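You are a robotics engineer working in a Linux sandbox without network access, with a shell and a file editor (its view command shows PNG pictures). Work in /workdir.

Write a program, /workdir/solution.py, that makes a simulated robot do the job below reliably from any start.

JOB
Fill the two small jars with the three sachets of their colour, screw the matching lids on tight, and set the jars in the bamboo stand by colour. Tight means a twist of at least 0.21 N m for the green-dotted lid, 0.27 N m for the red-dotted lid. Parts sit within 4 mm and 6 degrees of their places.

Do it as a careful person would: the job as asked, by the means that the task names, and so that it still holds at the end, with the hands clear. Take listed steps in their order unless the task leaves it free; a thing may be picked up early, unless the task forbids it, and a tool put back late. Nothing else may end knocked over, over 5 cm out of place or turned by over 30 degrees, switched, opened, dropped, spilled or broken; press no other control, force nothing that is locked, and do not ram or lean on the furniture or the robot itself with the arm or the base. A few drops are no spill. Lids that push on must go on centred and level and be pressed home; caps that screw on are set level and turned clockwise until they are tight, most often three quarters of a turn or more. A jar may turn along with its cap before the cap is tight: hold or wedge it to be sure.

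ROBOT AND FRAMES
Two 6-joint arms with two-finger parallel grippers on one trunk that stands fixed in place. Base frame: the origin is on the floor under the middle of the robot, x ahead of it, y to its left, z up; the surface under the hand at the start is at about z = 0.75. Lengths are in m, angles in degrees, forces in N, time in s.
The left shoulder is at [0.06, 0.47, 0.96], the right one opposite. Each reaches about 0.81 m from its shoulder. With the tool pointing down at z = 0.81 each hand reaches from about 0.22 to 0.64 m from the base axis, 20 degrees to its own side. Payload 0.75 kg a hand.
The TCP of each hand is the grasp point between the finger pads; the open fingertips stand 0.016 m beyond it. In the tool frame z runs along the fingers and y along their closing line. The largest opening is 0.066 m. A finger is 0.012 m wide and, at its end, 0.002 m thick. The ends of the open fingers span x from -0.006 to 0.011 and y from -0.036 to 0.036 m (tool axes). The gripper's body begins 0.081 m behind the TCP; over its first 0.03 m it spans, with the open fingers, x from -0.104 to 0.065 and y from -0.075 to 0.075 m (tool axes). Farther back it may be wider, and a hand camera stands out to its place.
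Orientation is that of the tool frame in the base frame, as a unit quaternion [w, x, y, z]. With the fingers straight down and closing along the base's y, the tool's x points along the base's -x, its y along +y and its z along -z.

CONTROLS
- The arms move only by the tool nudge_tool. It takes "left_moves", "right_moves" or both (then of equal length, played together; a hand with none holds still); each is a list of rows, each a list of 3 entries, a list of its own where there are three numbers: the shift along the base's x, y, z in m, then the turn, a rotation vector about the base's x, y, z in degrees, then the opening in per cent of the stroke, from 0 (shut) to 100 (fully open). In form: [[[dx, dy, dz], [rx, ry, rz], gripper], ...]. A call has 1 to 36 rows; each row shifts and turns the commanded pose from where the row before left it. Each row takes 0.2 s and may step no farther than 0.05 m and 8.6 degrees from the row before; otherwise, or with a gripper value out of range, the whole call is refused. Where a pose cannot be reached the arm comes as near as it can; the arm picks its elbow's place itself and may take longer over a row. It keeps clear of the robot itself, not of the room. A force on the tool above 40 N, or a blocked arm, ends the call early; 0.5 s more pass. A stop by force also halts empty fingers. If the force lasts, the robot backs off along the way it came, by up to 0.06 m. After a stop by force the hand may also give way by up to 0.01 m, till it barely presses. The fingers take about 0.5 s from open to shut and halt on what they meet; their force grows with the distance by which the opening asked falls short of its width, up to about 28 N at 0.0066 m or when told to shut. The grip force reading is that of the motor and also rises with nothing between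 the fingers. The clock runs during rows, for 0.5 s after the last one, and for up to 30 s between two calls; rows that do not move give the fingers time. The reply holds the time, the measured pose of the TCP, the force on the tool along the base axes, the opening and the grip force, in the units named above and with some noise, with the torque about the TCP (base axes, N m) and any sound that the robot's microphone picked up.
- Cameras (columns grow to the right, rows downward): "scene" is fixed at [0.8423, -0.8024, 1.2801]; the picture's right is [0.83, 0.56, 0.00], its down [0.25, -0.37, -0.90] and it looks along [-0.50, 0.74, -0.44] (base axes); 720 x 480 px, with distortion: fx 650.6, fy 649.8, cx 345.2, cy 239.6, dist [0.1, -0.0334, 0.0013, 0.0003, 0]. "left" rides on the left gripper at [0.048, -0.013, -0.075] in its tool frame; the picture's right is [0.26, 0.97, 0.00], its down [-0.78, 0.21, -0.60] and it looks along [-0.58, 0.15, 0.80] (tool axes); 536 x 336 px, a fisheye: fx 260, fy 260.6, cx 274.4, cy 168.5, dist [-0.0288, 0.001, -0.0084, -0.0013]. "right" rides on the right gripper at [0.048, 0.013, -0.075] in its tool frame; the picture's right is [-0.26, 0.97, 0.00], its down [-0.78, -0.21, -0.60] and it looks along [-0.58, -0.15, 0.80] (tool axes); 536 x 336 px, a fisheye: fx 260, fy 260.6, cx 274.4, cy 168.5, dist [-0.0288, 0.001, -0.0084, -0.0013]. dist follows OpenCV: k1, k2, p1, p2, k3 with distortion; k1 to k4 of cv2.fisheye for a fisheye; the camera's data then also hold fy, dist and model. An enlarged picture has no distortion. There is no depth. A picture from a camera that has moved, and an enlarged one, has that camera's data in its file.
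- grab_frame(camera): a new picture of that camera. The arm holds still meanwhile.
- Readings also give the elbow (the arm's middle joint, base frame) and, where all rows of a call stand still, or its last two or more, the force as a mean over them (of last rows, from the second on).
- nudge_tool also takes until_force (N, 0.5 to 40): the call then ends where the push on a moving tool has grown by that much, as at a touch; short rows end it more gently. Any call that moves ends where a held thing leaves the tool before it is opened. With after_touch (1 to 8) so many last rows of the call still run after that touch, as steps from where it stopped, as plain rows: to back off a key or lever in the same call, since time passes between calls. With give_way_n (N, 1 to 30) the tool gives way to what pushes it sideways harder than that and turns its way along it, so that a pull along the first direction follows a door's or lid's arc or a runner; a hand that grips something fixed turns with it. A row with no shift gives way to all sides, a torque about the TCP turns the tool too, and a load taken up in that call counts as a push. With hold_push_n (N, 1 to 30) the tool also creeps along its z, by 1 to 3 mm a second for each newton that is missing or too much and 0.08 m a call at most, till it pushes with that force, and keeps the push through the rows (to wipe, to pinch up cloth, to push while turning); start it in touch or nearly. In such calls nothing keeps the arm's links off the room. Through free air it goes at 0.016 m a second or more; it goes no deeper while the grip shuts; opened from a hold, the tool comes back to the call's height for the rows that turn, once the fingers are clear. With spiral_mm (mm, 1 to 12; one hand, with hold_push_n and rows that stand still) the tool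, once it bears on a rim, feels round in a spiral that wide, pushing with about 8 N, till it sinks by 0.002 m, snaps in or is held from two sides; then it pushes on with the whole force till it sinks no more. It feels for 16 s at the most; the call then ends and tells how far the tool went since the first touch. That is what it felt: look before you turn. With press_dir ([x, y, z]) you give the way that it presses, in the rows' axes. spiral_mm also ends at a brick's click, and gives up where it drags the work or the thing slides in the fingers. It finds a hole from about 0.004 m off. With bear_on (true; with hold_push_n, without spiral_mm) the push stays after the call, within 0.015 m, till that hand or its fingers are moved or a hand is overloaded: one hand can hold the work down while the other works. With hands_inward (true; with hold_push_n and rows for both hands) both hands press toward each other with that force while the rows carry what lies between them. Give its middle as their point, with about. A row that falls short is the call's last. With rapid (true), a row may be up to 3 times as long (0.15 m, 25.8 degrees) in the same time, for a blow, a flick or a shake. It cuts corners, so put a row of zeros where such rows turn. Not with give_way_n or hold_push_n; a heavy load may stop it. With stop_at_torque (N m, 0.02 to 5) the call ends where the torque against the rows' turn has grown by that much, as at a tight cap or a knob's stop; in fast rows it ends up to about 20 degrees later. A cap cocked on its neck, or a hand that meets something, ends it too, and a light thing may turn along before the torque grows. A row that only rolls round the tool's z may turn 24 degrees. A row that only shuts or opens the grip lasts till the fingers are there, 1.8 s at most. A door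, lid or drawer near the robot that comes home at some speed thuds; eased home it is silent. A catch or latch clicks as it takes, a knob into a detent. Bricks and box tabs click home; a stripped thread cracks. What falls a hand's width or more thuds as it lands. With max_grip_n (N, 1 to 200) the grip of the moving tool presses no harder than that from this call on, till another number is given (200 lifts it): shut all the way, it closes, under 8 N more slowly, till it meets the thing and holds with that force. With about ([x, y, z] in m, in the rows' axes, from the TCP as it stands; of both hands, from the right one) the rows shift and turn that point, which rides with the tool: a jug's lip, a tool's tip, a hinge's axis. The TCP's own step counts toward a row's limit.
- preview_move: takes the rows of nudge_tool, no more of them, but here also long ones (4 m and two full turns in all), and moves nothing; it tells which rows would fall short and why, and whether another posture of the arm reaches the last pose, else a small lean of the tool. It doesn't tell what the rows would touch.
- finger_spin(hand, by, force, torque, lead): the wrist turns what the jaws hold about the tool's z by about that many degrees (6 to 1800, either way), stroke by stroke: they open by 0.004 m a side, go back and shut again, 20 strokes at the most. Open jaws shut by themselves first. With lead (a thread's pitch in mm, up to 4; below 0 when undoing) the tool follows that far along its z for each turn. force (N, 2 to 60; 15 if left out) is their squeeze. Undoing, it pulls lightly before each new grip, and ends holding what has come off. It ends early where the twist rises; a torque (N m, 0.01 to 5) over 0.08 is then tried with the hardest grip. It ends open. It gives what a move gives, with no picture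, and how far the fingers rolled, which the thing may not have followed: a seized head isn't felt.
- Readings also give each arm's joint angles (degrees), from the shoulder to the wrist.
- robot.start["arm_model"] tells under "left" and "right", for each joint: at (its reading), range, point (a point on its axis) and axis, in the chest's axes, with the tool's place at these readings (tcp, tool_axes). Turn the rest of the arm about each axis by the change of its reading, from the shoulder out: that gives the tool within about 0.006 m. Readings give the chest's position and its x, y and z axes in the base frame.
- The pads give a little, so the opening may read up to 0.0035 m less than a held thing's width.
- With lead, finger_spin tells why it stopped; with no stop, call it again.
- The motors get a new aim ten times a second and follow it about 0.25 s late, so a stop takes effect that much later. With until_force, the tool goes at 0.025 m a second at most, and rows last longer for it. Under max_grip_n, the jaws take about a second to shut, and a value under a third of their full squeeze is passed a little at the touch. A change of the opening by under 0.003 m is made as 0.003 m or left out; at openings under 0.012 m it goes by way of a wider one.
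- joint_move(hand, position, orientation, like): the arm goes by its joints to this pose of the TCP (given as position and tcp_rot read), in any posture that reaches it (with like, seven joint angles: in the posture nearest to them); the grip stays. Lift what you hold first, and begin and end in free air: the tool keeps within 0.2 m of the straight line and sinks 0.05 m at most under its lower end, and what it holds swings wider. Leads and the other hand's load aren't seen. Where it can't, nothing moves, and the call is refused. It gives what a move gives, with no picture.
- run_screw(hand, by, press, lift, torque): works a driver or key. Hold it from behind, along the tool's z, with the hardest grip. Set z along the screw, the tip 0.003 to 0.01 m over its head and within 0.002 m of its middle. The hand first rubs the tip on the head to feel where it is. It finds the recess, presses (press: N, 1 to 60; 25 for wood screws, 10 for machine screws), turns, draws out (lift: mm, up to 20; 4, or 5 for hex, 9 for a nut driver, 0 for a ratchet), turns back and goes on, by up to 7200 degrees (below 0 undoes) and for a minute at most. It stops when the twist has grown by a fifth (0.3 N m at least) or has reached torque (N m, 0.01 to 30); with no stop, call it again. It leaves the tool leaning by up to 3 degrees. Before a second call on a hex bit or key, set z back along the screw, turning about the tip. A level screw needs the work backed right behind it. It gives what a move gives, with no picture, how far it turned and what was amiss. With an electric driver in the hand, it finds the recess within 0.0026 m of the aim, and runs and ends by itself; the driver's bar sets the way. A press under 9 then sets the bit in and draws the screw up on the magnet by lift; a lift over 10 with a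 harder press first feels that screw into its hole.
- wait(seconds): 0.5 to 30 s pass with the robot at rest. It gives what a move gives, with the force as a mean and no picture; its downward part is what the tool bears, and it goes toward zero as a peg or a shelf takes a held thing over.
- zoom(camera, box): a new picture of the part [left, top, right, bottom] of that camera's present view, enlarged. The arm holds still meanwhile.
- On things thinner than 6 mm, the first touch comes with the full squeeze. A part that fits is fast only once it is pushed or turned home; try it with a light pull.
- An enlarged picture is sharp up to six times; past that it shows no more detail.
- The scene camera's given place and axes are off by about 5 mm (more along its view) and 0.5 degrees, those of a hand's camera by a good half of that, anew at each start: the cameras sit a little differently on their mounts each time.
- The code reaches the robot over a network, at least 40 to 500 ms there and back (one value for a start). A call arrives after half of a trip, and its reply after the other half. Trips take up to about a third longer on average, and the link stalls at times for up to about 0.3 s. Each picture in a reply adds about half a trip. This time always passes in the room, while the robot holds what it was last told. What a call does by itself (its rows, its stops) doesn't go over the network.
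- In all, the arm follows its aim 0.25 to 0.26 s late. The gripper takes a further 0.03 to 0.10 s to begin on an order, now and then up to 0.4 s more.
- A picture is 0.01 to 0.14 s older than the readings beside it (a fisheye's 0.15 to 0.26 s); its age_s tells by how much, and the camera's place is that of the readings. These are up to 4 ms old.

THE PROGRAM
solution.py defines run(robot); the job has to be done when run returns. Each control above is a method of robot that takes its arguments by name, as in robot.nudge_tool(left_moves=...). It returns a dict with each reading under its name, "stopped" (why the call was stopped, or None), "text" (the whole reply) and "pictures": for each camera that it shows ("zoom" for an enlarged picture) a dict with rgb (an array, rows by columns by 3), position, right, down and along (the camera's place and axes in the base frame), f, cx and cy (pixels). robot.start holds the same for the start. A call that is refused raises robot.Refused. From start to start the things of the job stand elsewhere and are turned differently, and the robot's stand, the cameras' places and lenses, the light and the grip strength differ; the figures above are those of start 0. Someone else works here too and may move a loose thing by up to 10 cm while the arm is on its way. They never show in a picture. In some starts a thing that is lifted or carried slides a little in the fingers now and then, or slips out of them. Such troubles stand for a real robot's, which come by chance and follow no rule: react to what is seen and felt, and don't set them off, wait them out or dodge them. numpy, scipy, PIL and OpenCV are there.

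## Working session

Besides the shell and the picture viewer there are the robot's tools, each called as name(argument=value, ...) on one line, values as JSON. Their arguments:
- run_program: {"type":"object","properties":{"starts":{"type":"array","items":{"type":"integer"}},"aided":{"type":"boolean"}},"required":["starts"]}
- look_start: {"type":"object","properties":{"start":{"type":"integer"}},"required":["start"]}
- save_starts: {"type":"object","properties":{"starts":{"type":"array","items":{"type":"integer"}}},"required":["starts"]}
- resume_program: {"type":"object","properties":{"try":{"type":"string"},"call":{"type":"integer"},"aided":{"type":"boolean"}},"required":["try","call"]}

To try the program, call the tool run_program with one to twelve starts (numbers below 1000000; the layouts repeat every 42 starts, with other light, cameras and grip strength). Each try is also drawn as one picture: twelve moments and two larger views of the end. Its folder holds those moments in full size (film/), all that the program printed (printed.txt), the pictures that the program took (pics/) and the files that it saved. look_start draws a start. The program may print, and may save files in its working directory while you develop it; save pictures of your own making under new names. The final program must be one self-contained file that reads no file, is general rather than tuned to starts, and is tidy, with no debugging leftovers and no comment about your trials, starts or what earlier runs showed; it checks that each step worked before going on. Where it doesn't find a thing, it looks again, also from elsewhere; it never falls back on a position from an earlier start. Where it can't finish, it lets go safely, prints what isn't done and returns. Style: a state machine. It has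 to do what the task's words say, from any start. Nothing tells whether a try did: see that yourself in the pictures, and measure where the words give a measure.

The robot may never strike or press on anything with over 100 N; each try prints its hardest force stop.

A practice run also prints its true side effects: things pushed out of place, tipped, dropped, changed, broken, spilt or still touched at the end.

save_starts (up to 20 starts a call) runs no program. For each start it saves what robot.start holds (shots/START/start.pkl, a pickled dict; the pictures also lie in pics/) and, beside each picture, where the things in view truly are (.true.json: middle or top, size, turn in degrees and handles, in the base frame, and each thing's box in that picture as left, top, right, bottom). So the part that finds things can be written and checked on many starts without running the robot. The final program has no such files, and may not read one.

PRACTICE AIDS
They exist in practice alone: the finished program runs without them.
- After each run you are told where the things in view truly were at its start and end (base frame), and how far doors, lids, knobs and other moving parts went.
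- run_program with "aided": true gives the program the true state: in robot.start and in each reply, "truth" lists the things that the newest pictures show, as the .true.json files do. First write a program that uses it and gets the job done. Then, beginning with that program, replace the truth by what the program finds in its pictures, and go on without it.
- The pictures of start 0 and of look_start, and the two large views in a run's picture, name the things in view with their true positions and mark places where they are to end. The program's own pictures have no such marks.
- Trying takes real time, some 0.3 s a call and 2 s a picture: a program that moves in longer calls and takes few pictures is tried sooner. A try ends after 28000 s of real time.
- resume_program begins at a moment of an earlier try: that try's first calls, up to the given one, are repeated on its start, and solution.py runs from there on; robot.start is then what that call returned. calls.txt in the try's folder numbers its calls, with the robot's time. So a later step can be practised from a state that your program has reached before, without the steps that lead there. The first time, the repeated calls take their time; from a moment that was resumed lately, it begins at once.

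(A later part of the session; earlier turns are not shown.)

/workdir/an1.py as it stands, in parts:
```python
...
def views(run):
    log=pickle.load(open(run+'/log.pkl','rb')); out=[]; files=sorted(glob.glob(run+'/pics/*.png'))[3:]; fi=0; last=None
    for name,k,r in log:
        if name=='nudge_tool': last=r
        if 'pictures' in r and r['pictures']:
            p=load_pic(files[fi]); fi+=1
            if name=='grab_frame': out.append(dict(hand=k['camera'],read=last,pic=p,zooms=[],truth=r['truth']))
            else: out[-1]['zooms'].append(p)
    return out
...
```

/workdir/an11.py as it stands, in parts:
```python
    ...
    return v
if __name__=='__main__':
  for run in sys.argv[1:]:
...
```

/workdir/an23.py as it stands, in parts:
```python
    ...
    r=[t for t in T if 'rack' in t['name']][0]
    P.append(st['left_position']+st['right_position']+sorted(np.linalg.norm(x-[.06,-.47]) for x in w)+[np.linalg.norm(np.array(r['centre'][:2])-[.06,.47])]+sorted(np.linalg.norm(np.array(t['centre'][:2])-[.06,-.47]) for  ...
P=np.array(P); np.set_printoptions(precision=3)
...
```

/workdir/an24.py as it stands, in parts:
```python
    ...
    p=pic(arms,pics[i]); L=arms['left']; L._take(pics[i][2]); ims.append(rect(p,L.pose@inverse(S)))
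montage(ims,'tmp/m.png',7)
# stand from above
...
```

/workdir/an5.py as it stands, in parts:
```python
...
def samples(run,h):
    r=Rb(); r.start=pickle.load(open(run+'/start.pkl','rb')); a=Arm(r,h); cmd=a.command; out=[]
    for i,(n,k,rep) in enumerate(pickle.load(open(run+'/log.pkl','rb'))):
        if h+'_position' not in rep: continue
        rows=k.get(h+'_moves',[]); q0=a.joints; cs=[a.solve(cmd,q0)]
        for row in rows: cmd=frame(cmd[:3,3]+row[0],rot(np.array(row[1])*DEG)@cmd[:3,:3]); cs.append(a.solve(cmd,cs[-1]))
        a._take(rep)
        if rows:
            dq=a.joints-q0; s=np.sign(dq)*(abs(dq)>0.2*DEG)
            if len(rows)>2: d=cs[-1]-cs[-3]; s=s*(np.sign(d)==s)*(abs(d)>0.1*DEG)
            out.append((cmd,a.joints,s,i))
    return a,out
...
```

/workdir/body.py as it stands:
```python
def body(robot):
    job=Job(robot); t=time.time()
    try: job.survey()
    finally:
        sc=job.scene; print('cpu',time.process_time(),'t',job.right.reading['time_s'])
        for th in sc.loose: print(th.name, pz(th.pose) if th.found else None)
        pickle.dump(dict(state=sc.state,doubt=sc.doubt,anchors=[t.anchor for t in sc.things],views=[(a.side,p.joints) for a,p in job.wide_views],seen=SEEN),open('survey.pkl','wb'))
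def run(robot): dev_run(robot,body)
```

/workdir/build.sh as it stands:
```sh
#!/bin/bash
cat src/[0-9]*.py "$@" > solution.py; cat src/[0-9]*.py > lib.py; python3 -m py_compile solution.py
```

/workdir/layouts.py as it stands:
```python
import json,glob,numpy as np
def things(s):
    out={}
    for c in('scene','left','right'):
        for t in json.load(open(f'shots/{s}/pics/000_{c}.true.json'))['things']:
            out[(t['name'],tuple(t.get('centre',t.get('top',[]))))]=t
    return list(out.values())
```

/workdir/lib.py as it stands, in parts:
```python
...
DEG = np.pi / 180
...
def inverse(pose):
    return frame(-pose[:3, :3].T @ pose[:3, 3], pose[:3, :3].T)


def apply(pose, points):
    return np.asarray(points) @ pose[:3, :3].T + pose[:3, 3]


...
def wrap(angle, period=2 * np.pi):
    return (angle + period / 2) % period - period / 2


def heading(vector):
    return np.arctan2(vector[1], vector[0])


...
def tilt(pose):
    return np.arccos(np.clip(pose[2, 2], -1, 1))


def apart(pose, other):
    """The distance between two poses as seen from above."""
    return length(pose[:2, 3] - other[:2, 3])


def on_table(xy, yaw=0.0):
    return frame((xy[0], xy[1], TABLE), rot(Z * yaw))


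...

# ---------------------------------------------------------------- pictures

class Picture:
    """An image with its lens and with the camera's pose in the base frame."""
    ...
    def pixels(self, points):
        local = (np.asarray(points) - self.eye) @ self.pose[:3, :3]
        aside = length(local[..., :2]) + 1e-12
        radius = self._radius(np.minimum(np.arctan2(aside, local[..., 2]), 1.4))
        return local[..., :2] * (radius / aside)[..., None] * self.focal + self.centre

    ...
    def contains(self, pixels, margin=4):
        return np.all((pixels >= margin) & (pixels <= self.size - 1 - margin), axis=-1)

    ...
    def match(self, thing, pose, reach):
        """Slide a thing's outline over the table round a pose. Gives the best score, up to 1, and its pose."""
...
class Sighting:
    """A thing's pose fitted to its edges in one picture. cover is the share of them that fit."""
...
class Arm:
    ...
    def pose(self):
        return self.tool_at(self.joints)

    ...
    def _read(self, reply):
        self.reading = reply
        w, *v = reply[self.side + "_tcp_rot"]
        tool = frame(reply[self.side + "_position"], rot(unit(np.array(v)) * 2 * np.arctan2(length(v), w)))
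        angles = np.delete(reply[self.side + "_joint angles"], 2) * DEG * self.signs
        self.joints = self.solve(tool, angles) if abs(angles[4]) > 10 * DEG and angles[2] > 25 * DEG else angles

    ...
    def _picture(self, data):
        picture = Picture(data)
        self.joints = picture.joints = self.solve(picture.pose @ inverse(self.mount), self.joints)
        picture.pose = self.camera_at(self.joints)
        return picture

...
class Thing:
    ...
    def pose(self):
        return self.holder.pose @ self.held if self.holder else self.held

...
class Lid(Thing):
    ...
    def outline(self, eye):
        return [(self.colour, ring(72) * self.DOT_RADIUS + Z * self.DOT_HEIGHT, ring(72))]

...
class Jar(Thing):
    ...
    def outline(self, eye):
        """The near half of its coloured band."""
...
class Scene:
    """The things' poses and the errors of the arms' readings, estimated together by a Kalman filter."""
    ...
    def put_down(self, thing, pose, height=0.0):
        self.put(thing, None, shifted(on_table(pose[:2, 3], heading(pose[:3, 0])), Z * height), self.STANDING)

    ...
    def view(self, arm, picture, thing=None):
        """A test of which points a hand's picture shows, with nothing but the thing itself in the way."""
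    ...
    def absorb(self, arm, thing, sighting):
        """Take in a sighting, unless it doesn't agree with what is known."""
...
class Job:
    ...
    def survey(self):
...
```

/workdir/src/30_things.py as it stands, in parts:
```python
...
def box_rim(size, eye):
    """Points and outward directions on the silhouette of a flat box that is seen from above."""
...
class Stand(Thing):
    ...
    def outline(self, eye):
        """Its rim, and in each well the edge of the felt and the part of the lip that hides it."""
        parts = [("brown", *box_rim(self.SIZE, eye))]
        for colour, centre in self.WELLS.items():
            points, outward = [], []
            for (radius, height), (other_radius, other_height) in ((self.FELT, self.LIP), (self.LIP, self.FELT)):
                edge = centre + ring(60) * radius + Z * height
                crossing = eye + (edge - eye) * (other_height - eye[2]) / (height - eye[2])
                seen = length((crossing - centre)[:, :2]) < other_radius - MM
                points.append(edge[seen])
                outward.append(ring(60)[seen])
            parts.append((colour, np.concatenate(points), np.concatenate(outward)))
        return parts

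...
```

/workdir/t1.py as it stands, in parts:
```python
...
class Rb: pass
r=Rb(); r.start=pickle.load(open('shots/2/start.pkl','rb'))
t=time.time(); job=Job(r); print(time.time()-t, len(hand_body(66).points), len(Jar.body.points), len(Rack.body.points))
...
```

View /workdir/runs/017_start28/film.png

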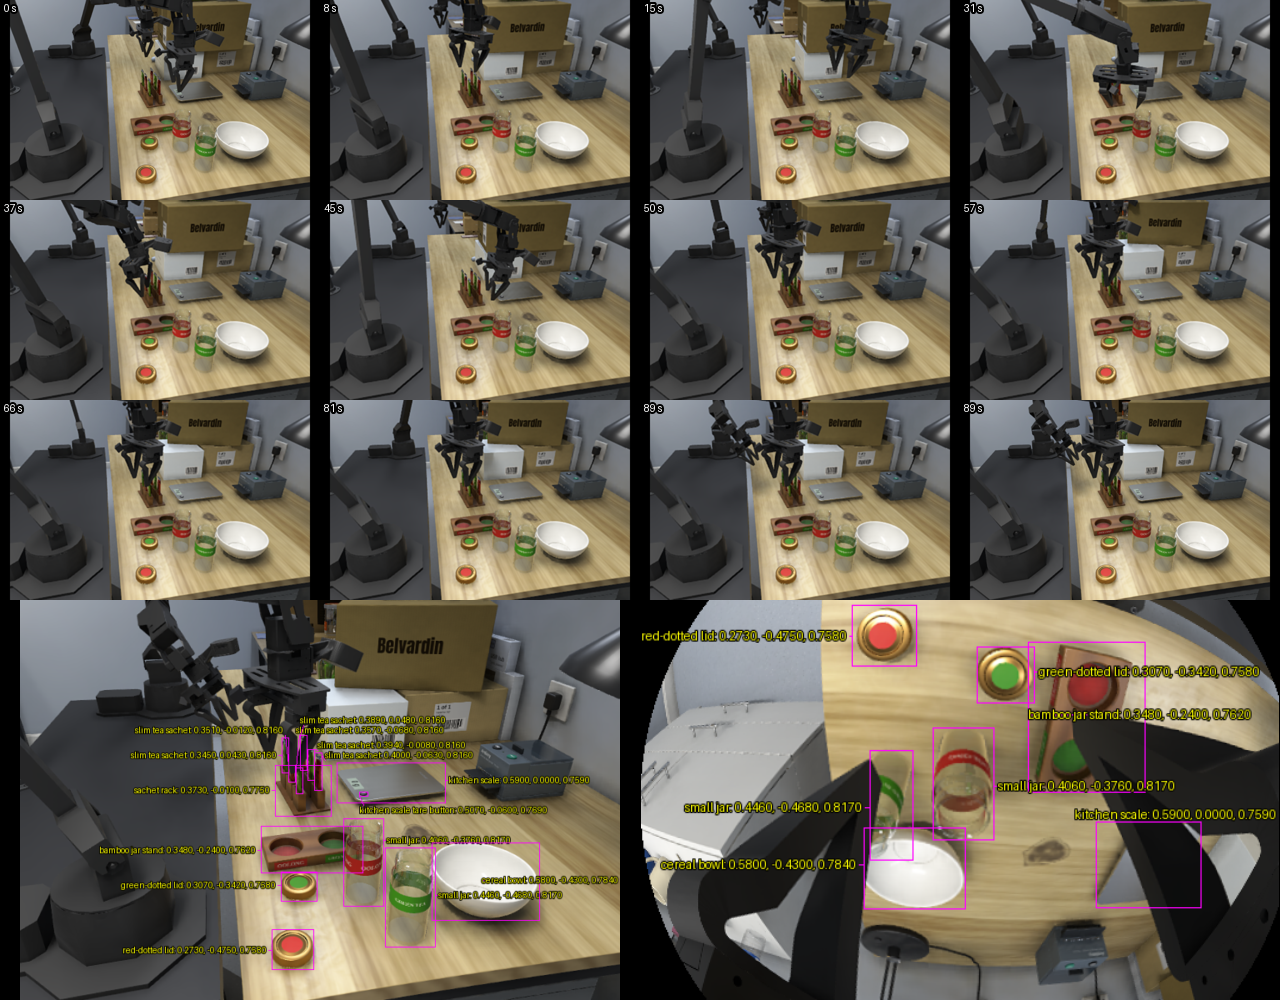

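```bash
cd /workdir && cut -c1-150 runs/017_start28/out.txt | head -60; for s in 0 1 5 9 17 20 36; do echo == $s; tail -10 runs/017_start$s/out.txt; done
```

```text
    #4 tips right True 0.97 [-1.1 -0.1  5.6]
    #5 sight r stand OK cov 0.92 odd 0.5 saw [-0.2  1.1 -2.5] now [ 345.7 -237.6   -0. ] y-176 t0.0
    #6 sight r green-dotted lid OK cov 1.00 odd 0.3 saw [-0.4  0.8  0.1] now [ 307.8 -340.     0. ] y0 t0.0
    #7 sight r red-dotted lid NO cov 0.11 odd -1.0 saw [1.2 9.4 7.4] now [ 409.6 -379.     0. ] y0 t0.0
    #8 sight r green jar OK cov 0.88 odd 1.0 saw [ 0.7  0.2 -0.6] now [ 451.4 -462.9    0. ] y-0 t0.0
    #9 sight r red jar OK cov 0.78 odd 2.0 saw [-0.9 -0.5  1. ] now [ 409.1 -372.3    0.2] y0 t0.0
    #12 sight r red-dotted lid NO cov 0.17 odd -1.0 saw [-2.8 -0.6  8.2] now [426.3 -41.1   0. ] y0 t0.0
    #17 sight r red-dotted lid NO cov 0.26 odd -1.0 saw [-8.7 -9.   8.7] now [421.5  73.    0. ] y0 t0.0
    #22 sight r stand OK cov 0.87 odd 3.6 saw [ 0.2 -0.9 -0.9] now [ 349.  -239.    -0.2] y-177 t0.0
    #23 sight r green-dotted lid OK cov 1.00 odd 1.5 saw [ 0.3 -0.4  0.9] now [ 308.2 -341.4    0.1] y-0 t0.0
    #24 sight r green jar OK cov 0.87 odd 0.8 saw [ 0.  -0.7  0. ] now [ 447.7 -467.3   -0. ] y0 t0.0
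    #25 sight r red jar OK cov 0.82 odd 1.0 saw [ 0.1 -0.3  0.1] now [ 406.9 -375.8    0.3] y0 t0.0
    #28 sight r stand OK cov 0.77 odd 3.8 saw [1.1 2.1 1.6] now [ 349.4 -239.9   -0.2] y-177 t0.0
    #29 sight r green-dotted lid OK cov 1.00 odd 2.2 saw [ 0.  -0.   1.3] now [ 308.7 -342.1    0.2] y-1 t0.0
    #30 sight r green jar OK cov 0.88 odd 2.2 saw [1.1 0.1 0.8] now [ 448.7 -467.9   -0.1] y1 t0.0
    #31 sight r red jar OK cov 0.81 odd 1.9 saw [0.2 0.4 0.6] now [ 407.9 -376.4    0.3] y0 t0.0
    #34 sight r stand OK cov 0.91 odd 3.7 saw [ 1.7 -1.7 -0.5] now [ 351.  -241.    -0.3] y-177 t0.0
    #35 sight r green-dotted lid OK cov 1.00 odd 1.0 saw [ 0.4 -0.1 -0. ] now [ 310.6 -342.9    0.2] y-1 t0.0
    #36 sight r green jar OK cov 0.93 odd 0.9 saw [ 0.1 -0.6 -0.6] now [ 450.1 -469.    -0. ] y1 t0.0
    #37 sight r red jar OK cov 0.88 odd 2.3 saw [-0.1  0.3  0.7] now [ 409.1 -376.6    0.3] y1 t0.0
    #40 sight r stand OK cov 0.79 odd 6.9 saw [ 2.3  2.6 -1.7] now [ 359.6 -246.3   -0.3] y-180 t0.1
    #41 sight r green-dotted lid OK cov 1.00 odd 4.4 saw [-1.5 -0.6  2.2] now [ 313.4 -347.     0.3] y-4 t0.0
    #42 sight r green jar OK cov 0.94 odd 3.6 saw [-2.4  0.1  0.5] now [ 448.3 -475.5    0. ] y-1 t0.0
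    #43 sight r red jar OK cov 0.93 odd 2.9 saw [-1.1 -0.2  0.8] now [ 409.7 -381.9    0.3] y5 t0.0
    #46 sight r stand OK cov 0.88 odd 3.0 saw [-0.7 -0.1 -0.5] now [ 355.2 -244.2   -0.5] y-179 t0.1
    #47 sight r green-dotted lid OK cov 1.00 odd 1.5 saw [0.2 1.  0. ] now [ 311.7 -345.5    0.2] y-4 t0.0
    #48 sight r green jar OK cov 0.82 odd 1.7 saw [-0.6  1.9  1.6] now [ 448.2 -474.    -0. ] y-0 t0.0
    #49 sight r red jar NO cov 0.80 odd 10.8 saw [-0.9  1.2 -2.3] now [ 409.5 -381.4    0.3] y5 t0.0
    #53 tips left True 1.00 [ 2.1  1.2 -1.6]
    #56 sight l rack OK cov 0.84 odd 1.1 saw [-10.9  -0.7   3.5] now [359.9 -19.8   0. ] y-84 t0.0
    #65 sight l stand OK cov 0.83 odd 3.1 saw [-20.5  -1.1   5.7] now [ 350.1 -237.6   -0.5] y-178 t0.1
    #66 sight l rack OK cov 1.00 odd 1.6 saw [ 1.3  0.3 -1.1] now [374.4  -7.3  -0. ] y-84 t0.0
    #69 sight l stand OK cov 0.88 odd 3.8 saw [ 1.  -3.6 -1.2] now [ 349.1 -236.6   -0.6] y-177 t0.1
    #70 sight l rack OK cov 1.00 odd 2.9 saw [0.6 0.  0. ] now [373.2  -5.5   0.2] y-84 t0.0
    #73 sight l stand OK cov 0.85 odd 4.0 saw [-1.5 -1.1 -0.1] now [ 349.  -236.6   -0.6] y-177 t0.1
    #74 sight l rack NO cov 0.76 odd 15.4 saw [  3.2 -15.6 -12.5] now [373.4  -5.4   0.1] y-84 t0.0
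    #77 sight l stand OK cov 0.95 odd 6.1 saw [ 1.2 -2.2  0.2] now [ 348.1 -235.1   -0.5] y-177 t0.1
    #78 sight l rack OK cov 0.99 odd 4.5 saw [ 0.3  0.2 -2.7] now [373.1  -4.   -0.2] y-84 t0.1
    #81 sight l stand OK cov 0.82 odd 2.0 saw [ 0.9 -0.7 -1.8] now [ 348.6 -235.7   -0.5] y-177 t0.1
    #82 sight l rack OK cov 0.99 odd 3.0 saw [-0.2  0.1 -0.8] now [373.1  -4.   -0.1] y-84 t0.1
[[176.3   0.    0.   83.8 149.6   0. ]
 [  0.  118.7 142.2   0.    0.  129.3]
 [203.3 142.7 192.3 118.  176.1 154.5]]
cpu 3.816040499 t 88.6
stand [ 348.7 -235.8   -0.5] y-177 t0.1
green-dotted lid [ 308.2 -338.5    0.2] y-3 t0.0
red-dotted lid None
green jar [ 448.3 -463.4   -0. ] y0 t0.0
red jar [ 407.1 -371.9    0.3] y6 t0.0
rack [373.1  -4.   -0.1] y-84 t0.1
Traceback (most recent call last):
  File "solution.py", line 1241, in dev_run
    try: body(TAP)
         ~~~~^^^^^
  File "solution.py", line 1273, in body
    try: job.survey()
         ~~~~~~~~~~^^
  File "solution.py", line 1215, in survey
    self.plan.table = TableMap(scene, self.wide_views)
                      ~~~~~~~~^^^^^^^^^^^^^^^^^^^^^^^^
== 0
[[172.6   0.    0.   61.5 134.8   0. ]
 [  0.  114.3 169.3   0.    0.   88.3]
 [225.  157.1 217.4 133.7 184.3 126. ]]
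cpu 4.243412521 t 77.0
stand [ 585.4 -167.5   -1. ] y-25 t0.2
green-dotted lid [ 417.5 -266.2    0.2] y-1 t0.0
red-dotted lid [ 370.  -363.1   -0.1] y-0 t0.0
green jar [ 543.9 -404.8   -0. ] y-1 t0.0
red jar [ 505.7 -307.8    0.2] y-2 t0.1
rack [384.2 -20.2   1.2] y-98 t0.1
== 1
[[133.4   0.    0.   83.1 103.2   0. ]
 [  0.  127.6 125.4   0.    0.   75.6]
 [153.6 176.3 147.2 156.2 133.5 121.3]]
cpu 4.761173138 t 99.8
stand [456.   22.1  -2.2] y92 t0.1
green-dotted lid [ 321.9 -185.     0.1] y1 t0.0
red-dotted lid [ 458.5 -129.7    0.3] y0 t0.0
green jar [ 431.4 -289.8    0.3] y-2 t0.1
red jar [619.1 -65.3   0.1] y2 t0.1
rack [323.9 132.4   0.3] y-94 t0.1
== 5
[[198.5   0.    0.  120.5 200.2   0. ]
 [  0.  124.5 199.    0.    0.  124.2]
 [235.2 174.6 244.1 185.4 238.6 166.9]]
cpu 4.267887769 t 66.6
stand [501.5  18.2  -0.6] y175 t0.3
green-dotted lid [ 500.1 -104.2    0.3] y1 t0.0
red-dotted lid [ 445.1 -266.6    0.1] y-4 t0.0
green jar [ 531.1 -274.     0.1] y2 t0.1
red jar [ 590.2 -160.1    0.3] y0 t0.1
rack [521.5 183.8   0.3] y-90 t0.0
== 9
[[141.4   0.    0.   84.2  79.8   0. ]
 [  0.  103.9 123.2   0.    0.   94.4]
 [171.8 178.6 167.1 196.4 115.5 181.4]]
cpu 3.764613158 t 60.0
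stand [517.4 -67.   -1.9] y5 t0.2
green-dotted lid [342.4 -77.2   0.2] y-2 t0.0
red-dotted lid [ 381.3 -325.6    0.3] y3 t0.0
green jar [ 372.2 -227.     0.7] y-0 t0.1
red jar [ 487.2 -186.3    0.5] y-4 t0.0
rack [376.  175.7  -0.2] y-103 t0.0
== 17
[[125.9   0.    0.   52.6 109.2   0. ]
 [  0.5  93.4 120.9   0.    0.   77.1]
 [184.3 197.4 179.8 190.2 162.3 163.9]]
cpu 4.079472279 t 74.5
stand [ 574.3 -113.9   -0.4] y-54 t0.1
green-dotted lid [ 413.3 -240.     0.2] y-0 t0.0
red-dotted lid [ 399.8 -342.4    0.1] y-0 t0.0
green jar [ 485.8 -364.8    0. ] y1 t0.1
red jar [ 570.5 -322.4    0.1] y-4 t0.1
rack [385.1  75.6  -0.1] y-97 t0.0
== 20
[[ 95.5   0.    0.   35.3  62.7   0. ]
 [  0.  114.3 111.4   0.    0.  113. ]
 [168.1 176.  163.7 193.9 137.  177.3]]
cpu 4.035306493 t 91.0
stand [568.7 -24.4  -1.5] y-43 t0.3
green-dotted lid [ 312.2 -105.7    0. ] y0 t0.0
red-dotted lid [ 349.1 -264.4   -0.2] y1 t0.0
green jar [ 442.8 -263.     0. ] y-6 t0.1
red jar [ 503.1 -172.6    0.3] y-3 t0.1
rack [424.1 257.3   0.3] y-89 t0.0
== 36
[[202.3   0.    0.  105.3 158.2   0. ]
 [  0.  129.7 209.4   0.    0.   79.2]
 [228.  139.3 229.8 142.2 186.  107.2]]
cpu 3.939863219 t 68.4
stand [605.7 -30.1  -1. ] y-168 t0.1
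green-dotted lid [ 482.7 -159.1    0.8] y-3 t0.0
red-dotted lid [ 470.1 -249.5    0.3] y-3 t0.0
green jar [ 553.6 -297.6    0. ] y3 t0.1
red jar [ 599.4 -190.6    0.2] y2 t0.1
rack [541.7 219.7  -0.4] y-91 t0.1
```

```bash
cd /workdir && cat > devdata.py <<'E'
from lib import *
import pickle,glob,json
np.set_printoptions(suppress=True,linewidth=220,precision=1)
class Rb: pass
def load(run):
    """robot stub, dict call no. -> (camera, data dict with path, last readings), log"""
    r=Rb(); r.start=pickle.load(open(run+'/start.pkl','rb')); log=pickle.load(open(run+'/log.pkl','rb'))
    files=sorted(glob.glob(run+'/pics/*.png'),key=lambda f:int(f.split('/')[-1].split('_')[0]))[3:]; pics={}; fi=0; last=r.start
    for i,(n,k,rep) in enumerate(log):
        if 'left_position' in rep: last=rep
        for c,p in (rep.get('pictures') or {}).items():
            pics[i+1]=(k.get('camera'),dict(p,path=files[fi],kind=n),last); fi+=1
    return r,pics,log
def pic(scene,entry):
    cam,d,last=entry; d=dict(d,rgb=cv2.imread(d['path'])[...,::-1])
    for a in scene.arms: a._read(last)
    if cam=='scene': return None,Picture(d)
    a=scene.arms[cam=='right']; return a,a._picture(d)
def image(p): return np.ascontiguousarray(p.rgb[...,::-1].astype(np.uint8))
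def draw(p,thing,pose,im=None,col=(255,0,255),view=None):
    im=image(p) if im is None else im
    for k,pts,o in thing.outline(apply(inverse(pose),p.eye)):
        if len(pts):
            pts=apply(pose,pts)
            if view: pts=pts[view(pts)]
            for u in p.pixels(pts): cv2.circle(im,(int(u[0]*16),int(u[1]*16)),16,col,-1,cv2.LINE_AA,4)
    return im
def tile(ims,cols,path='tmp/m.png',scale=1.0,labels=None):
    ims=[cv2.resize(i,None,fx=scale,fy=scale,interpolation=cv2.INTER_AREA) for i in ims]; h=max(i.shape[0] for i in ims); w=max(i.shape[1] for i in ims)
    out=np.zeros((h*-(-len(ims)//cols),w*cols,3),np.uint8)
    for n,i in enumerate(ims):
        if labels: cv2.putText(i,str(labels[n]),(3,14),0,0.5,(0,255,255),1)
        out[n//cols*h:n//cols*h+i.shape[0],n%cols*w:n%cols*w+i.shape[1]]=i
    cv2.imwrite(path,out)
def pz(p): return '%s y%.1f t%.1f' % (p[:3, 3] * 1000 - [0, 0, 750], heading(p[:3, 0]) / DEG, tilt(p) / DEG)
E
cat > mont.py <<'E'
import sys
from devdata import *
run=sys.argv[1]; a,b=int(sys.argv[2]),int(sys.argv[3]); cams=sys.argv[4].split(','); cols=int(sys.argv[5]) if len(sys.argv)>5 else 4; sc=float(sys.argv[6]) if len(sys.argv)>6 else 0.7
r,pics,log=load('runs/'+run)
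ids=[i for i in pics if a<=i<=b and pics[i][0] in cams]
tile([cv2.imread(pics[i][1]['path']) for i in ids],cols,scale=sc,labels=[f'{i} {pics[i][0]}' for i in ids]); print(ids)
E
cat > replay.py <<'E'
from devdata import *
from layouts import things
def truth(s):
    T=things(s%42); o={}
    for t in T:
        for k,n in(('stand','stand'),('rack','rack'),('green-dotted','green-dotted lid'),('red-dotted','red-dotted lid')):
            if k in t['name']: o[n]=on_table(t['centre'],t['yaw']*DEG)
    o['jars']=[on_table(t['centre']) for t in T if t['name']=='small jar']; return o
def replay(run,verbose=False,ims=None,only=None):
    r,pics,log=load(run); sc=Scene(r); seen={e[0]:e for e in pickle.load(open(run+'/survey.pkl','rb'))['seen']}; odd=[]
    for i in sorted(pics):
        if pics[i][1]['kind']!='zoom': continue
        a,p=pic(sc,pics[i])
        if i not in seen:
            s=Sighting(p,sc.fingertips[a],a.pose,lambda x:p.contains(p.pixels(x)),(30,10,4)); sc.absorb(a,sc.fingertips[a],s); continue
        _,side,name,before,saw,cam,ok=seen[i]; th=[t for t in sc.loose if t.name==name][0]
        guess=p.pose@inverse(cam)@saw
        if not th.found:
            if not ok: continue
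            sc.put_down(th,guess)
        s=Sighting(p,th,p.match(th,guess if ok else th.pose,0.006 if ok else 0.02)[1],sc.view(a,p,th)); good=s.cover>th.least_cover and sc.absorb(a,th,s)
        odd.append((name,getattr(s,'oddness',-1),s.cover))
        if verbose: print(i,side,name,'%.2f %.1f'%(s.cover,getattr(s,'oddness',-1)),good,pz(th.pose),'raw',pz(s.pose))
        if ims is not None and name==only: ims.append((i,draw(p,th,th.pose,view=sc.view(a,p,th))))
    return sc,odd
def errors(sc,s):
    T=truth(s); out=''
    for th in sc.loose:
        if th.found:
            t=T.get(th.name); t=min(T['jars'],key=lambda j:apart(j,th.pose)) if t is None else t
            out+=' %s%s'%(th.name[:1]+th.name[-3],(th.pose[:2,3]-t[:2,3])*1000)+('' if th.is_round else '%.1f'%(wrap(heading(th.pose[:3,0])-heading(t[:3,0]),np.pi)/DEG))
    return out
if __name__=='__main__':
    import sys
    for run in sys.argv[1:]:
        sc,odd=replay(run); print(run[-8:],errors(sc,int(run.split('start')[1])))
        print('     ',{n:np.round([o for m,o,c in odd if m==n],1).tolist() for n in('stand','rack')})
E
python3 - <<'E'
import sys; sys.path.insert(0,'/workdir')
import os; os.chdir('/workdir')
from replay import *
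ims=[]; sc,odd=replay('runs/017_start17',True,ims,'stand'); tile([i for _,i in ims][:8],4,scale=0.75,labels=[n for n,_ in ims])
for s in range(40):
    for t in things(s):
        if 'parcel' in t['name'] and s in(20,28,1,6,13,23,29,31,35): print(s,t['name'],t['centre'],t['size'],t['yaw'])
E
```

```text
5 right stand 0.81 2.1 True [543.6 -76.7   0. ] y-48.3 t0.0 raw [523.8 -63.3  -2.5] y-49.3 t3.9
6 right green-dotted lid 1.00 0.6 True [ 398.8 -217.7   -0. ] y0.1 t0.0 raw [ 399.  -217.7   -0.5] y0.1 t0.8
7 right red-dotted lid 1.00 0.2 True [ 396.2 -320.4    0. ] y0.2 t0.0 raw [ 396.2 -320.5    0.2] y0.2 t0.8
8 right green jar 0.85 3.0 True [ 481.3 -334.5    0. ] y0.5 t0.0 raw [ 483.7 -333.8    1.2] y0.2 t1.0
9 right red jar 0.89 2.4 True [ 561.3 -284.    -0.1] y-0.0 t0.0 raw [ 562.3 -283.     0. ] y0.2 t0.9
12 right stand 0.81 2.3 True [549.2 -83.5   0.1] y-50.6 t0.1 raw [546.3 -83.    0.9] y-48.3 t0.8
13 right green-dotted lid 1.00 1.5 True [ 398.8 -218.6   -0.1] y-0.2 t0.0 raw [ 399.1 -219.2    0.1] y-0.0 t1.3
14 right red-dotted lid 1.00 0.8 True [ 391.8 -321.5    0. ] y-0.1 t0.0 raw [ 392.3 -321.6   -0.2] y0.0 t0.8
15 right green jar 0.84 2.2 True [ 478.  -338.5    0.1] y-0.2 t0.0 raw [ 479.3 -338.6    0.6] y-1.0 t0.8
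16 right red jar 0.88 2.5 True [ 560.  -290.2    0. ] y-3.3 t0.0 raw [ 560.  -290.9    1.9] y-0.3 t1.0
19 right stand 0.76 6.1 True [555.8 -88.1  -0. ] y-51.4 t0.1 raw [551.3 -80.5  -1.4] y-50.3 t0.9
20 right green-dotted lid 1.00 1.7 True [ 402.7 -221.4   -0.1] y-0.4 t0.0 raw [ 402.7 -221.6    0.3] y-0.1 t0.9
21 right red jar 0.79 3.6 True [ 563.3 -296.9   -0. ] y-3.3 t0.1 raw [ 564.9 -296.     0.7] y-3.7 t1.1
24 right stand 0.76 6.1 True [560.4 -93.5  -0.2] y-52.3 t0.1 raw [558.  -89.3  -2.5] y-52.2 t1.1
25 right green-dotted lid 1.00 2.7 True [ 404.9 -224.9    0.1] y-0.2 t0.0 raw [ 404.3 -225.1    1.4] y0.7 t1.0
26 right red-dotted lid 1.00 3.3 True [ 396.  -327.8   -0. ] y-0.3 t0.0 raw [ 394.7 -327.     0.8] y-0.2 t1.1
27 right green jar 0.92 1.2 True [ 482.3 -347.1    0. ] y1.1 t0.1 raw [ 482.9 -347.    -0.9] y1.3 t0.8
28 right red jar 0.90 1.7 True [ 564.9 -301.     0. ] y-3.1 t0.1 raw [ 565.2 -301.1    0.4] y-3.2 t0.8
31 right stand 0.91 6.4 True [ 567.5 -106.5   -0.2] y-53.5 t0.1 raw [561.9 -92.5  -0.4] y-52.4 t0.7
32 right green-dotted lid 1.00 3.0 True [ 408.  -234.3    0.1] y-1.0 t0.0 raw [ 408.1 -235.4    0.5] y-0.2 t0.5
33 right red-dotted lid 1.00 2.6 True [ 395.7 -336.3    0.1] y-0.8 t0.0 raw [ 395.7 -336.7    0.9] y0.0 t0.4
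34 right green jar 0.89 2.7 True [ 482.2 -356.5   -0.1] y2.3 t0.1 raw [ 482.  -357.4    0.2] y1.8 t0.7
35 right red jar 0.95 1.7 True [ 565.8 -311.7    0. ] y-4.4 t0.1 raw [ 565.5 -312.2    0.1] y-2.9 t0.5
38 right stand 0.85 3.4 True [ 568.5 -107.4   -0.3] y-53.6 t0.1 raw [ 564.9 -103.2   -1. ] y-53.2 t1.1
39 right green-dotted lid 1.00 2.7 True [ 410.3 -235.8    0.2] y0.2 t0.0 raw [ 409.6 -235.     1.8] y-0.3 t1.6
40 right red-dotted lid 1.00 2.1 True [ 397.6 -338.1    0.1] y-0.2 t0.0 raw [ 398.6 -338.     0.2] y-0.6 t1.0
41 right green jar 0.94 1.9 True [ 484.3 -360.2   -0. ] y1.0 t0.1 raw [ 484.5 -359.1    1. ] y1.8 t0.8
42 right red jar 0.82 1.5 True [ 568.8 -317.5    0.1] y-4.2 t0.1 raw [ 569.1 -316.4    0.8] y-3.5 t0.8
49 left rack 1.00 0.7 True [357.5  66.7   0. ] y-95.9 t0.0 raw [359.1  63.5   5. ] y-95.9 t0.0
52 left stand 0.18 -1.0 False [ 570.4 -109.1   -0.4] y-53.9 t0.1 raw [ 582.7 -125.2  -12.9] y-47.6 t2.3
53 left rack 0.90 3.1 True [384.2  65.7   0. ] y-97.7 t0.0 raw [357.3  69.1  -3.7] y-95.5 t4.8
56 left rack 1.00 2.3 True [385.9  72.5   0. ] y-97.7 t0.0 raw [381.3  66.4  -2.9] y-98.1 t1.5
59 left rack 0.63 12.8 False [385.9  72.5   0. ] y-97.7 t0.0 raw [401.9  70.3   0.2] y-97.7 t0.0
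62 left rack 0.80 1.6 True [386.1  74.5   0. ] y-97.4 t0.0 raw [387.1  71.4   0. ] y-97.7 t0.8
65 left stand 0.18 -1.0 False [ 570.4 -109.1   -0.4] y-53.9 t0.1 raw [573.4 -88.4  -0.2] y-51.4 t0.1
66 left rack 1.00 1.5 True [386.5  76.1   0. ] y-97.2 t0.0 raw [386.   74.9  -1.3] y-97.6 t0.6
```

View /workdir/tmp/m.png

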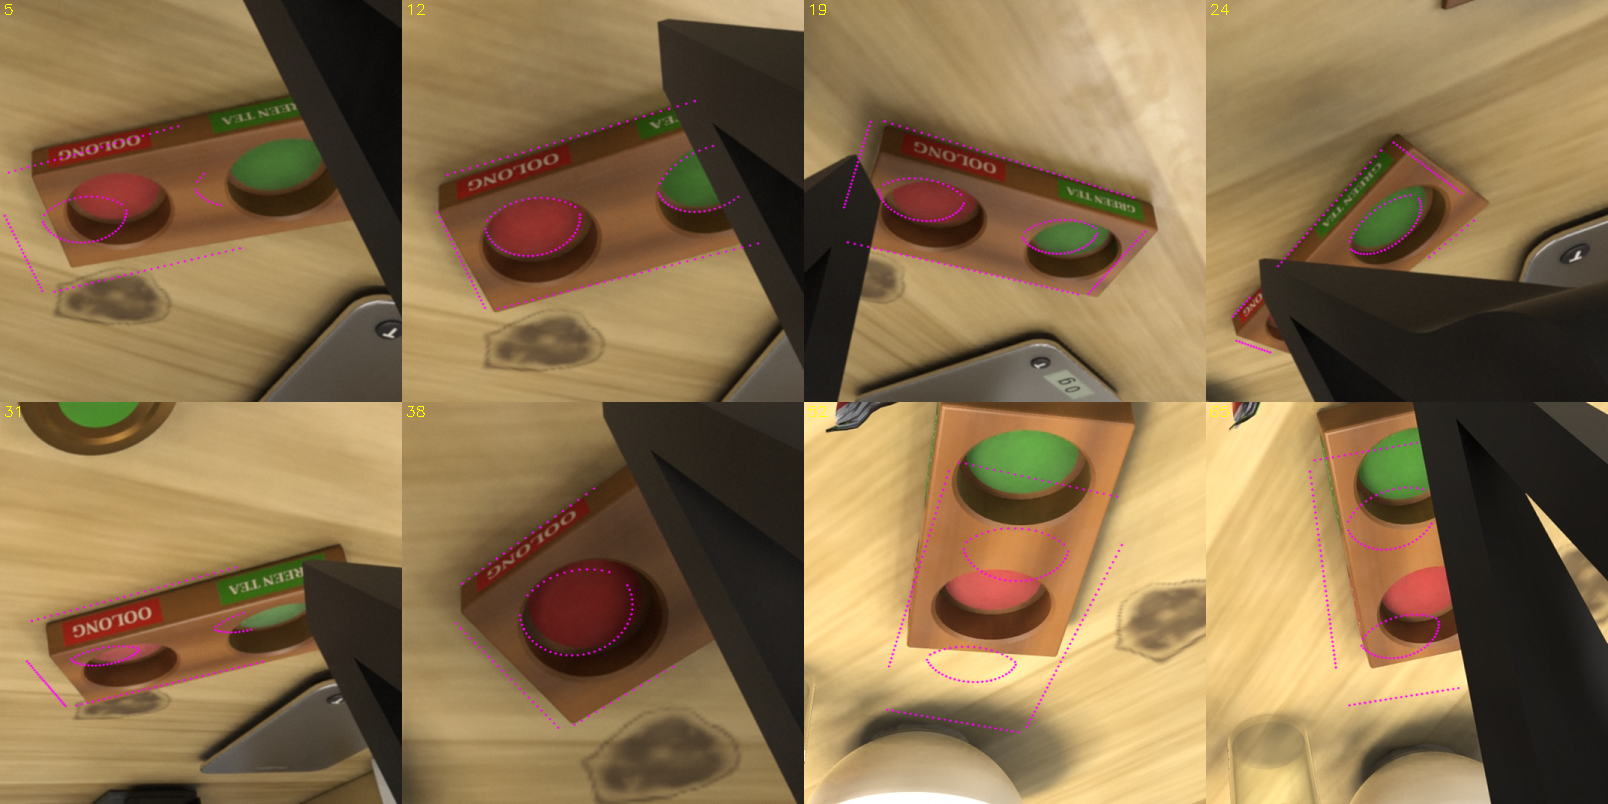

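```bash
cd /workdir && python3 replay.py runs/017_start{0,1,5,9,17,20,28,36} && python3 - <<'E'
p='/workdir/src/30_things.py'; s=open(p).read()
s=s.replace('''        """Its rim, and in each well the edge of the felt and the part of the lip that hides it."""
        parts = [("brown", *box_rim(self.SIZE, eye))]
''','''        """In each well the edge of the felt and the part of the lip that hides it."""
        parts = []
''')
open(p,'w').write(s)
E
./build.sh src/dev.py body.py; echo; python3 replay.py runs/017_start{0,1,5,9,17,20,28,36}
```

```text
7_start0  sa[ 1.5 -2.3]-0.7 gl[-1.1 -3.5] rl[-1.3 -3.5] gj[-2.2 -3.7] rj[-1.7 -3.8] ra[0. 1.]-0.3
      {'stand': [1.5, 4.8, 4.2, 8.4, 5.7, 3.9, 4.1, 5.8, 5.7, 11.1, 4.8], 'rack': [0.8, 8.6, 6.2, 4.6, 2.3, 4.0]}
7_start1  sa[6.3 1.9]0.0 gl[6.3 1. ] rl[6.  1.4] gj[5.7 1.2] rj[4.6 1.5] ra[4.4 2. ]0.1
      {'stand': [3.9, 3.4, 7.9, 3.0, 7.1, 4.6, 5.1, 8.1, 7.1], 'rack': [1.5, 3.0, 1.8, 3.7, 1.9, 3.0]}
7_start5  sa[-2.   1.1]0.0 gl[-1.8  0.2] rl[-1.7 -0.6] gj[-1.7 -0.4] rj[-2.4 -0.1] ra[-0.8  1.9]0.3
      {'stand': [2.0, 6.8, 3.1, 5.6, 5.6, 7.5, 6.9, 4.9, 5.9, 8.6, 3.3], 'rack': [1.2, 8.9, 5.7, 4.6, 3.1, 2.2]}
7_start9  sa[-0.1 -5.5]-1.6 gl[-2.2 -4.5] rl[-6.5 -6. ] gj[-5.6 -5.8] rj[-4.4 -6.8] ra[ 2.4 -0.8]-0.5
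      {'stand': [2.6, 3.9, 5.5, 7.0, 5.6, 4.2, 4.4, 8.5, 3.1, 5.7], 'rack': [0.6, 6.3, 3.4, 1.8, 2.2, 3.1]}
_start17  sa[ 25.4 -28.1]-2.9 gl[ 15.8 -20.7] rl[ 10.3 -21.2] gj[  9.4 -25.8] rj[ 11.8 -30.5] ra[13.5  7.1]0.8
      {'stand': [2.1, 2.3, 6.1, 6.1, 6.4, 3.4, -1.0, -1.0], 'rack': [0.7, 3.1, 2.3, 12.8, 1.6, 1.5]}
_start20  sa[4.7 1.4]-0.3 gl[ 3.4 -0.1] rl[4.3 0.1] gj[4.  0.7] rj[3.4 0. ] ra[5.4 1.7]0.0
      {'stand': [1.4, 1.8, 7.2, 7.7, 6.6, 2.6, 4.2, 12.2, 8.4], 'rack': [0.4, 2.2, 2.9, 3.3, 2.2, 1.6]}
_start28  sa[0.7 4.3]-0.2 gl[1.2 3.6] gj[2.2 4.6] rj[1.1 4.1] ra[0.2 6. ]0.1
      {'stand': [0.5, 3.5, 3.8, 3.7, 6.9, 3.0, 3.1, 3.7, 3.9, 6.2, 2.0], 'rack': [1.0, 1.7, 2.4, -1.0, 4.4, 2.2]}
_start36  sa[ 7.1 -0.8]-1.5 gl[ 2.  -2.6] rl[ 1.3 -3.1] gj[ 0.8 -4.2] rj[ 1.7 -4.3] ra[10.2 -1. ]-0.8
      {'stand': [2.3, 6.5, 4.4, 16.5, 4.6, 3.9, 3.6, 5.8, 5.2, 2.5], 'rack': [1.9, 4.9, 2.1, 3.7, 2.7, 2.3]}

7_start0  sa[ 0.6 -2.5]-0.5 gl[-0.4 -2.5] rl[-0.7 -2.4] gj[-1.7 -2.8] rj[-1.1 -2.8] ra[ 2.6 -2.8]-0.2
      {'stand': [0.2, 1.4, 2.1, 1.9, 8.6, 2.1, 3.1, 3.7, -1.0, 10.7, -1.0], 'rack': [0.8, 2.7, 3.1, 1.4, 1.2, 3.3]}
7_start1  sa[2.3 3.8]0.3 gl[4.9 2.6] rl[4.2 4.1] gj[5.2 3.6] rj[2.4 5.4] ra[3.  3.1]-0.0
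      {'stand': [0.9, 1.7, 2.2, 2.1, 8.7, 2.1, 2.0, 2.0, 2.1], 'rack': [1.5, 1.0, 1.7, 2.2, 2.0, 2.7]}
7_start5  sa[ 0.2 -1.6]0.1 gl[ 0.6 -0.6] rl[ 0.1 -0.8] gj[-0.2 -1.2] rj[-0.2 -1.4] ra[ 1.1 -1.3]0.5
      {'stand': [1.3, 1.6, 2.5, 2.7, 8.0, 9.4, 5.4, 2.5, 2.9, 4.2, 3.3], 'rack': [1.2, 6.1, 2.1, 1.9, 2.4, 2.5]}
7_start9  sa[-1.7 -6.6]-1.6 gl[-2.1 -3.7] rl[-6.8 -5.1] gj[-5.6 -4.6] rj[-4.7 -6.4] ra[ 1.5 -3.6]-0.5
      {'stand': [1.4, 1.7, 1.1, 1.6, 9.1, 1.8, 3.6, 1.9, 6.3, 1.3], 'rack': [0.6, 3.3, 2.5, 1.9, 1.7, 1.1]}
_start17  sa[1.2 0.5]0.3 gl[ 1.4 -0. ] rl[ 2.  -0.9] gj[ 2.2 -0.5] rj[ 1.7 -0.4] ra[ 2.5 -0.2]-0.4
      {'stand': [2.1, 2.7, 2.8, 3.1, 7.9, 3.9, 3.9, 1.7], 'rack': [0.7, 2.6, 2.3, 14.2, 2.2, 1.4]}
_start20  sa[6.4 1.5]-0.5 gl[5.4 0.9] rl[5.6 0.9] gj[5.4 1.1] rj[5.  0.3] ra[6.5 1.4]0.0
      {'stand': [1.5, 2.6, 2.4, 2.0, 9.1, 2.3, 3.6, 10.4, 3.4], 'rack': [0.4, 2.2, 2.8, 3.0, 1.9, 2.0]}
_start28  sa[0.2 2.2]-0.2 gl[0.6 2.4] gj[1.1 2.9] rj[0.3 2.6] ra[-0.1  3.3]0.2
      {'stand': [0.8, 4.0, 3.2, 2.2, 6.0, 2.4, 2.4, 3.0, 3.3, 6.9, 2.0], 'rack': [1.0, 2.3, 2.8, 22.5, 4.4, 2.3]}
_start36  sa[ 5.6 -4.3]-1.3 gl[ 2.8 -2.4] rl[ 2.1 -2.9] gj[ 1.2 -4.1] rj[ 2.4 -4.3] ra[ 8.5 -3.3]-0.6
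      {'stand': [2.3, 3.0, 4.2, 3.3, 7.9, 10.9, 3.7, 4.9, 4.0, 3.0], 'rack': [1.9, 4.9, 2.6, 2.7, 1.6, 1.1]}
```

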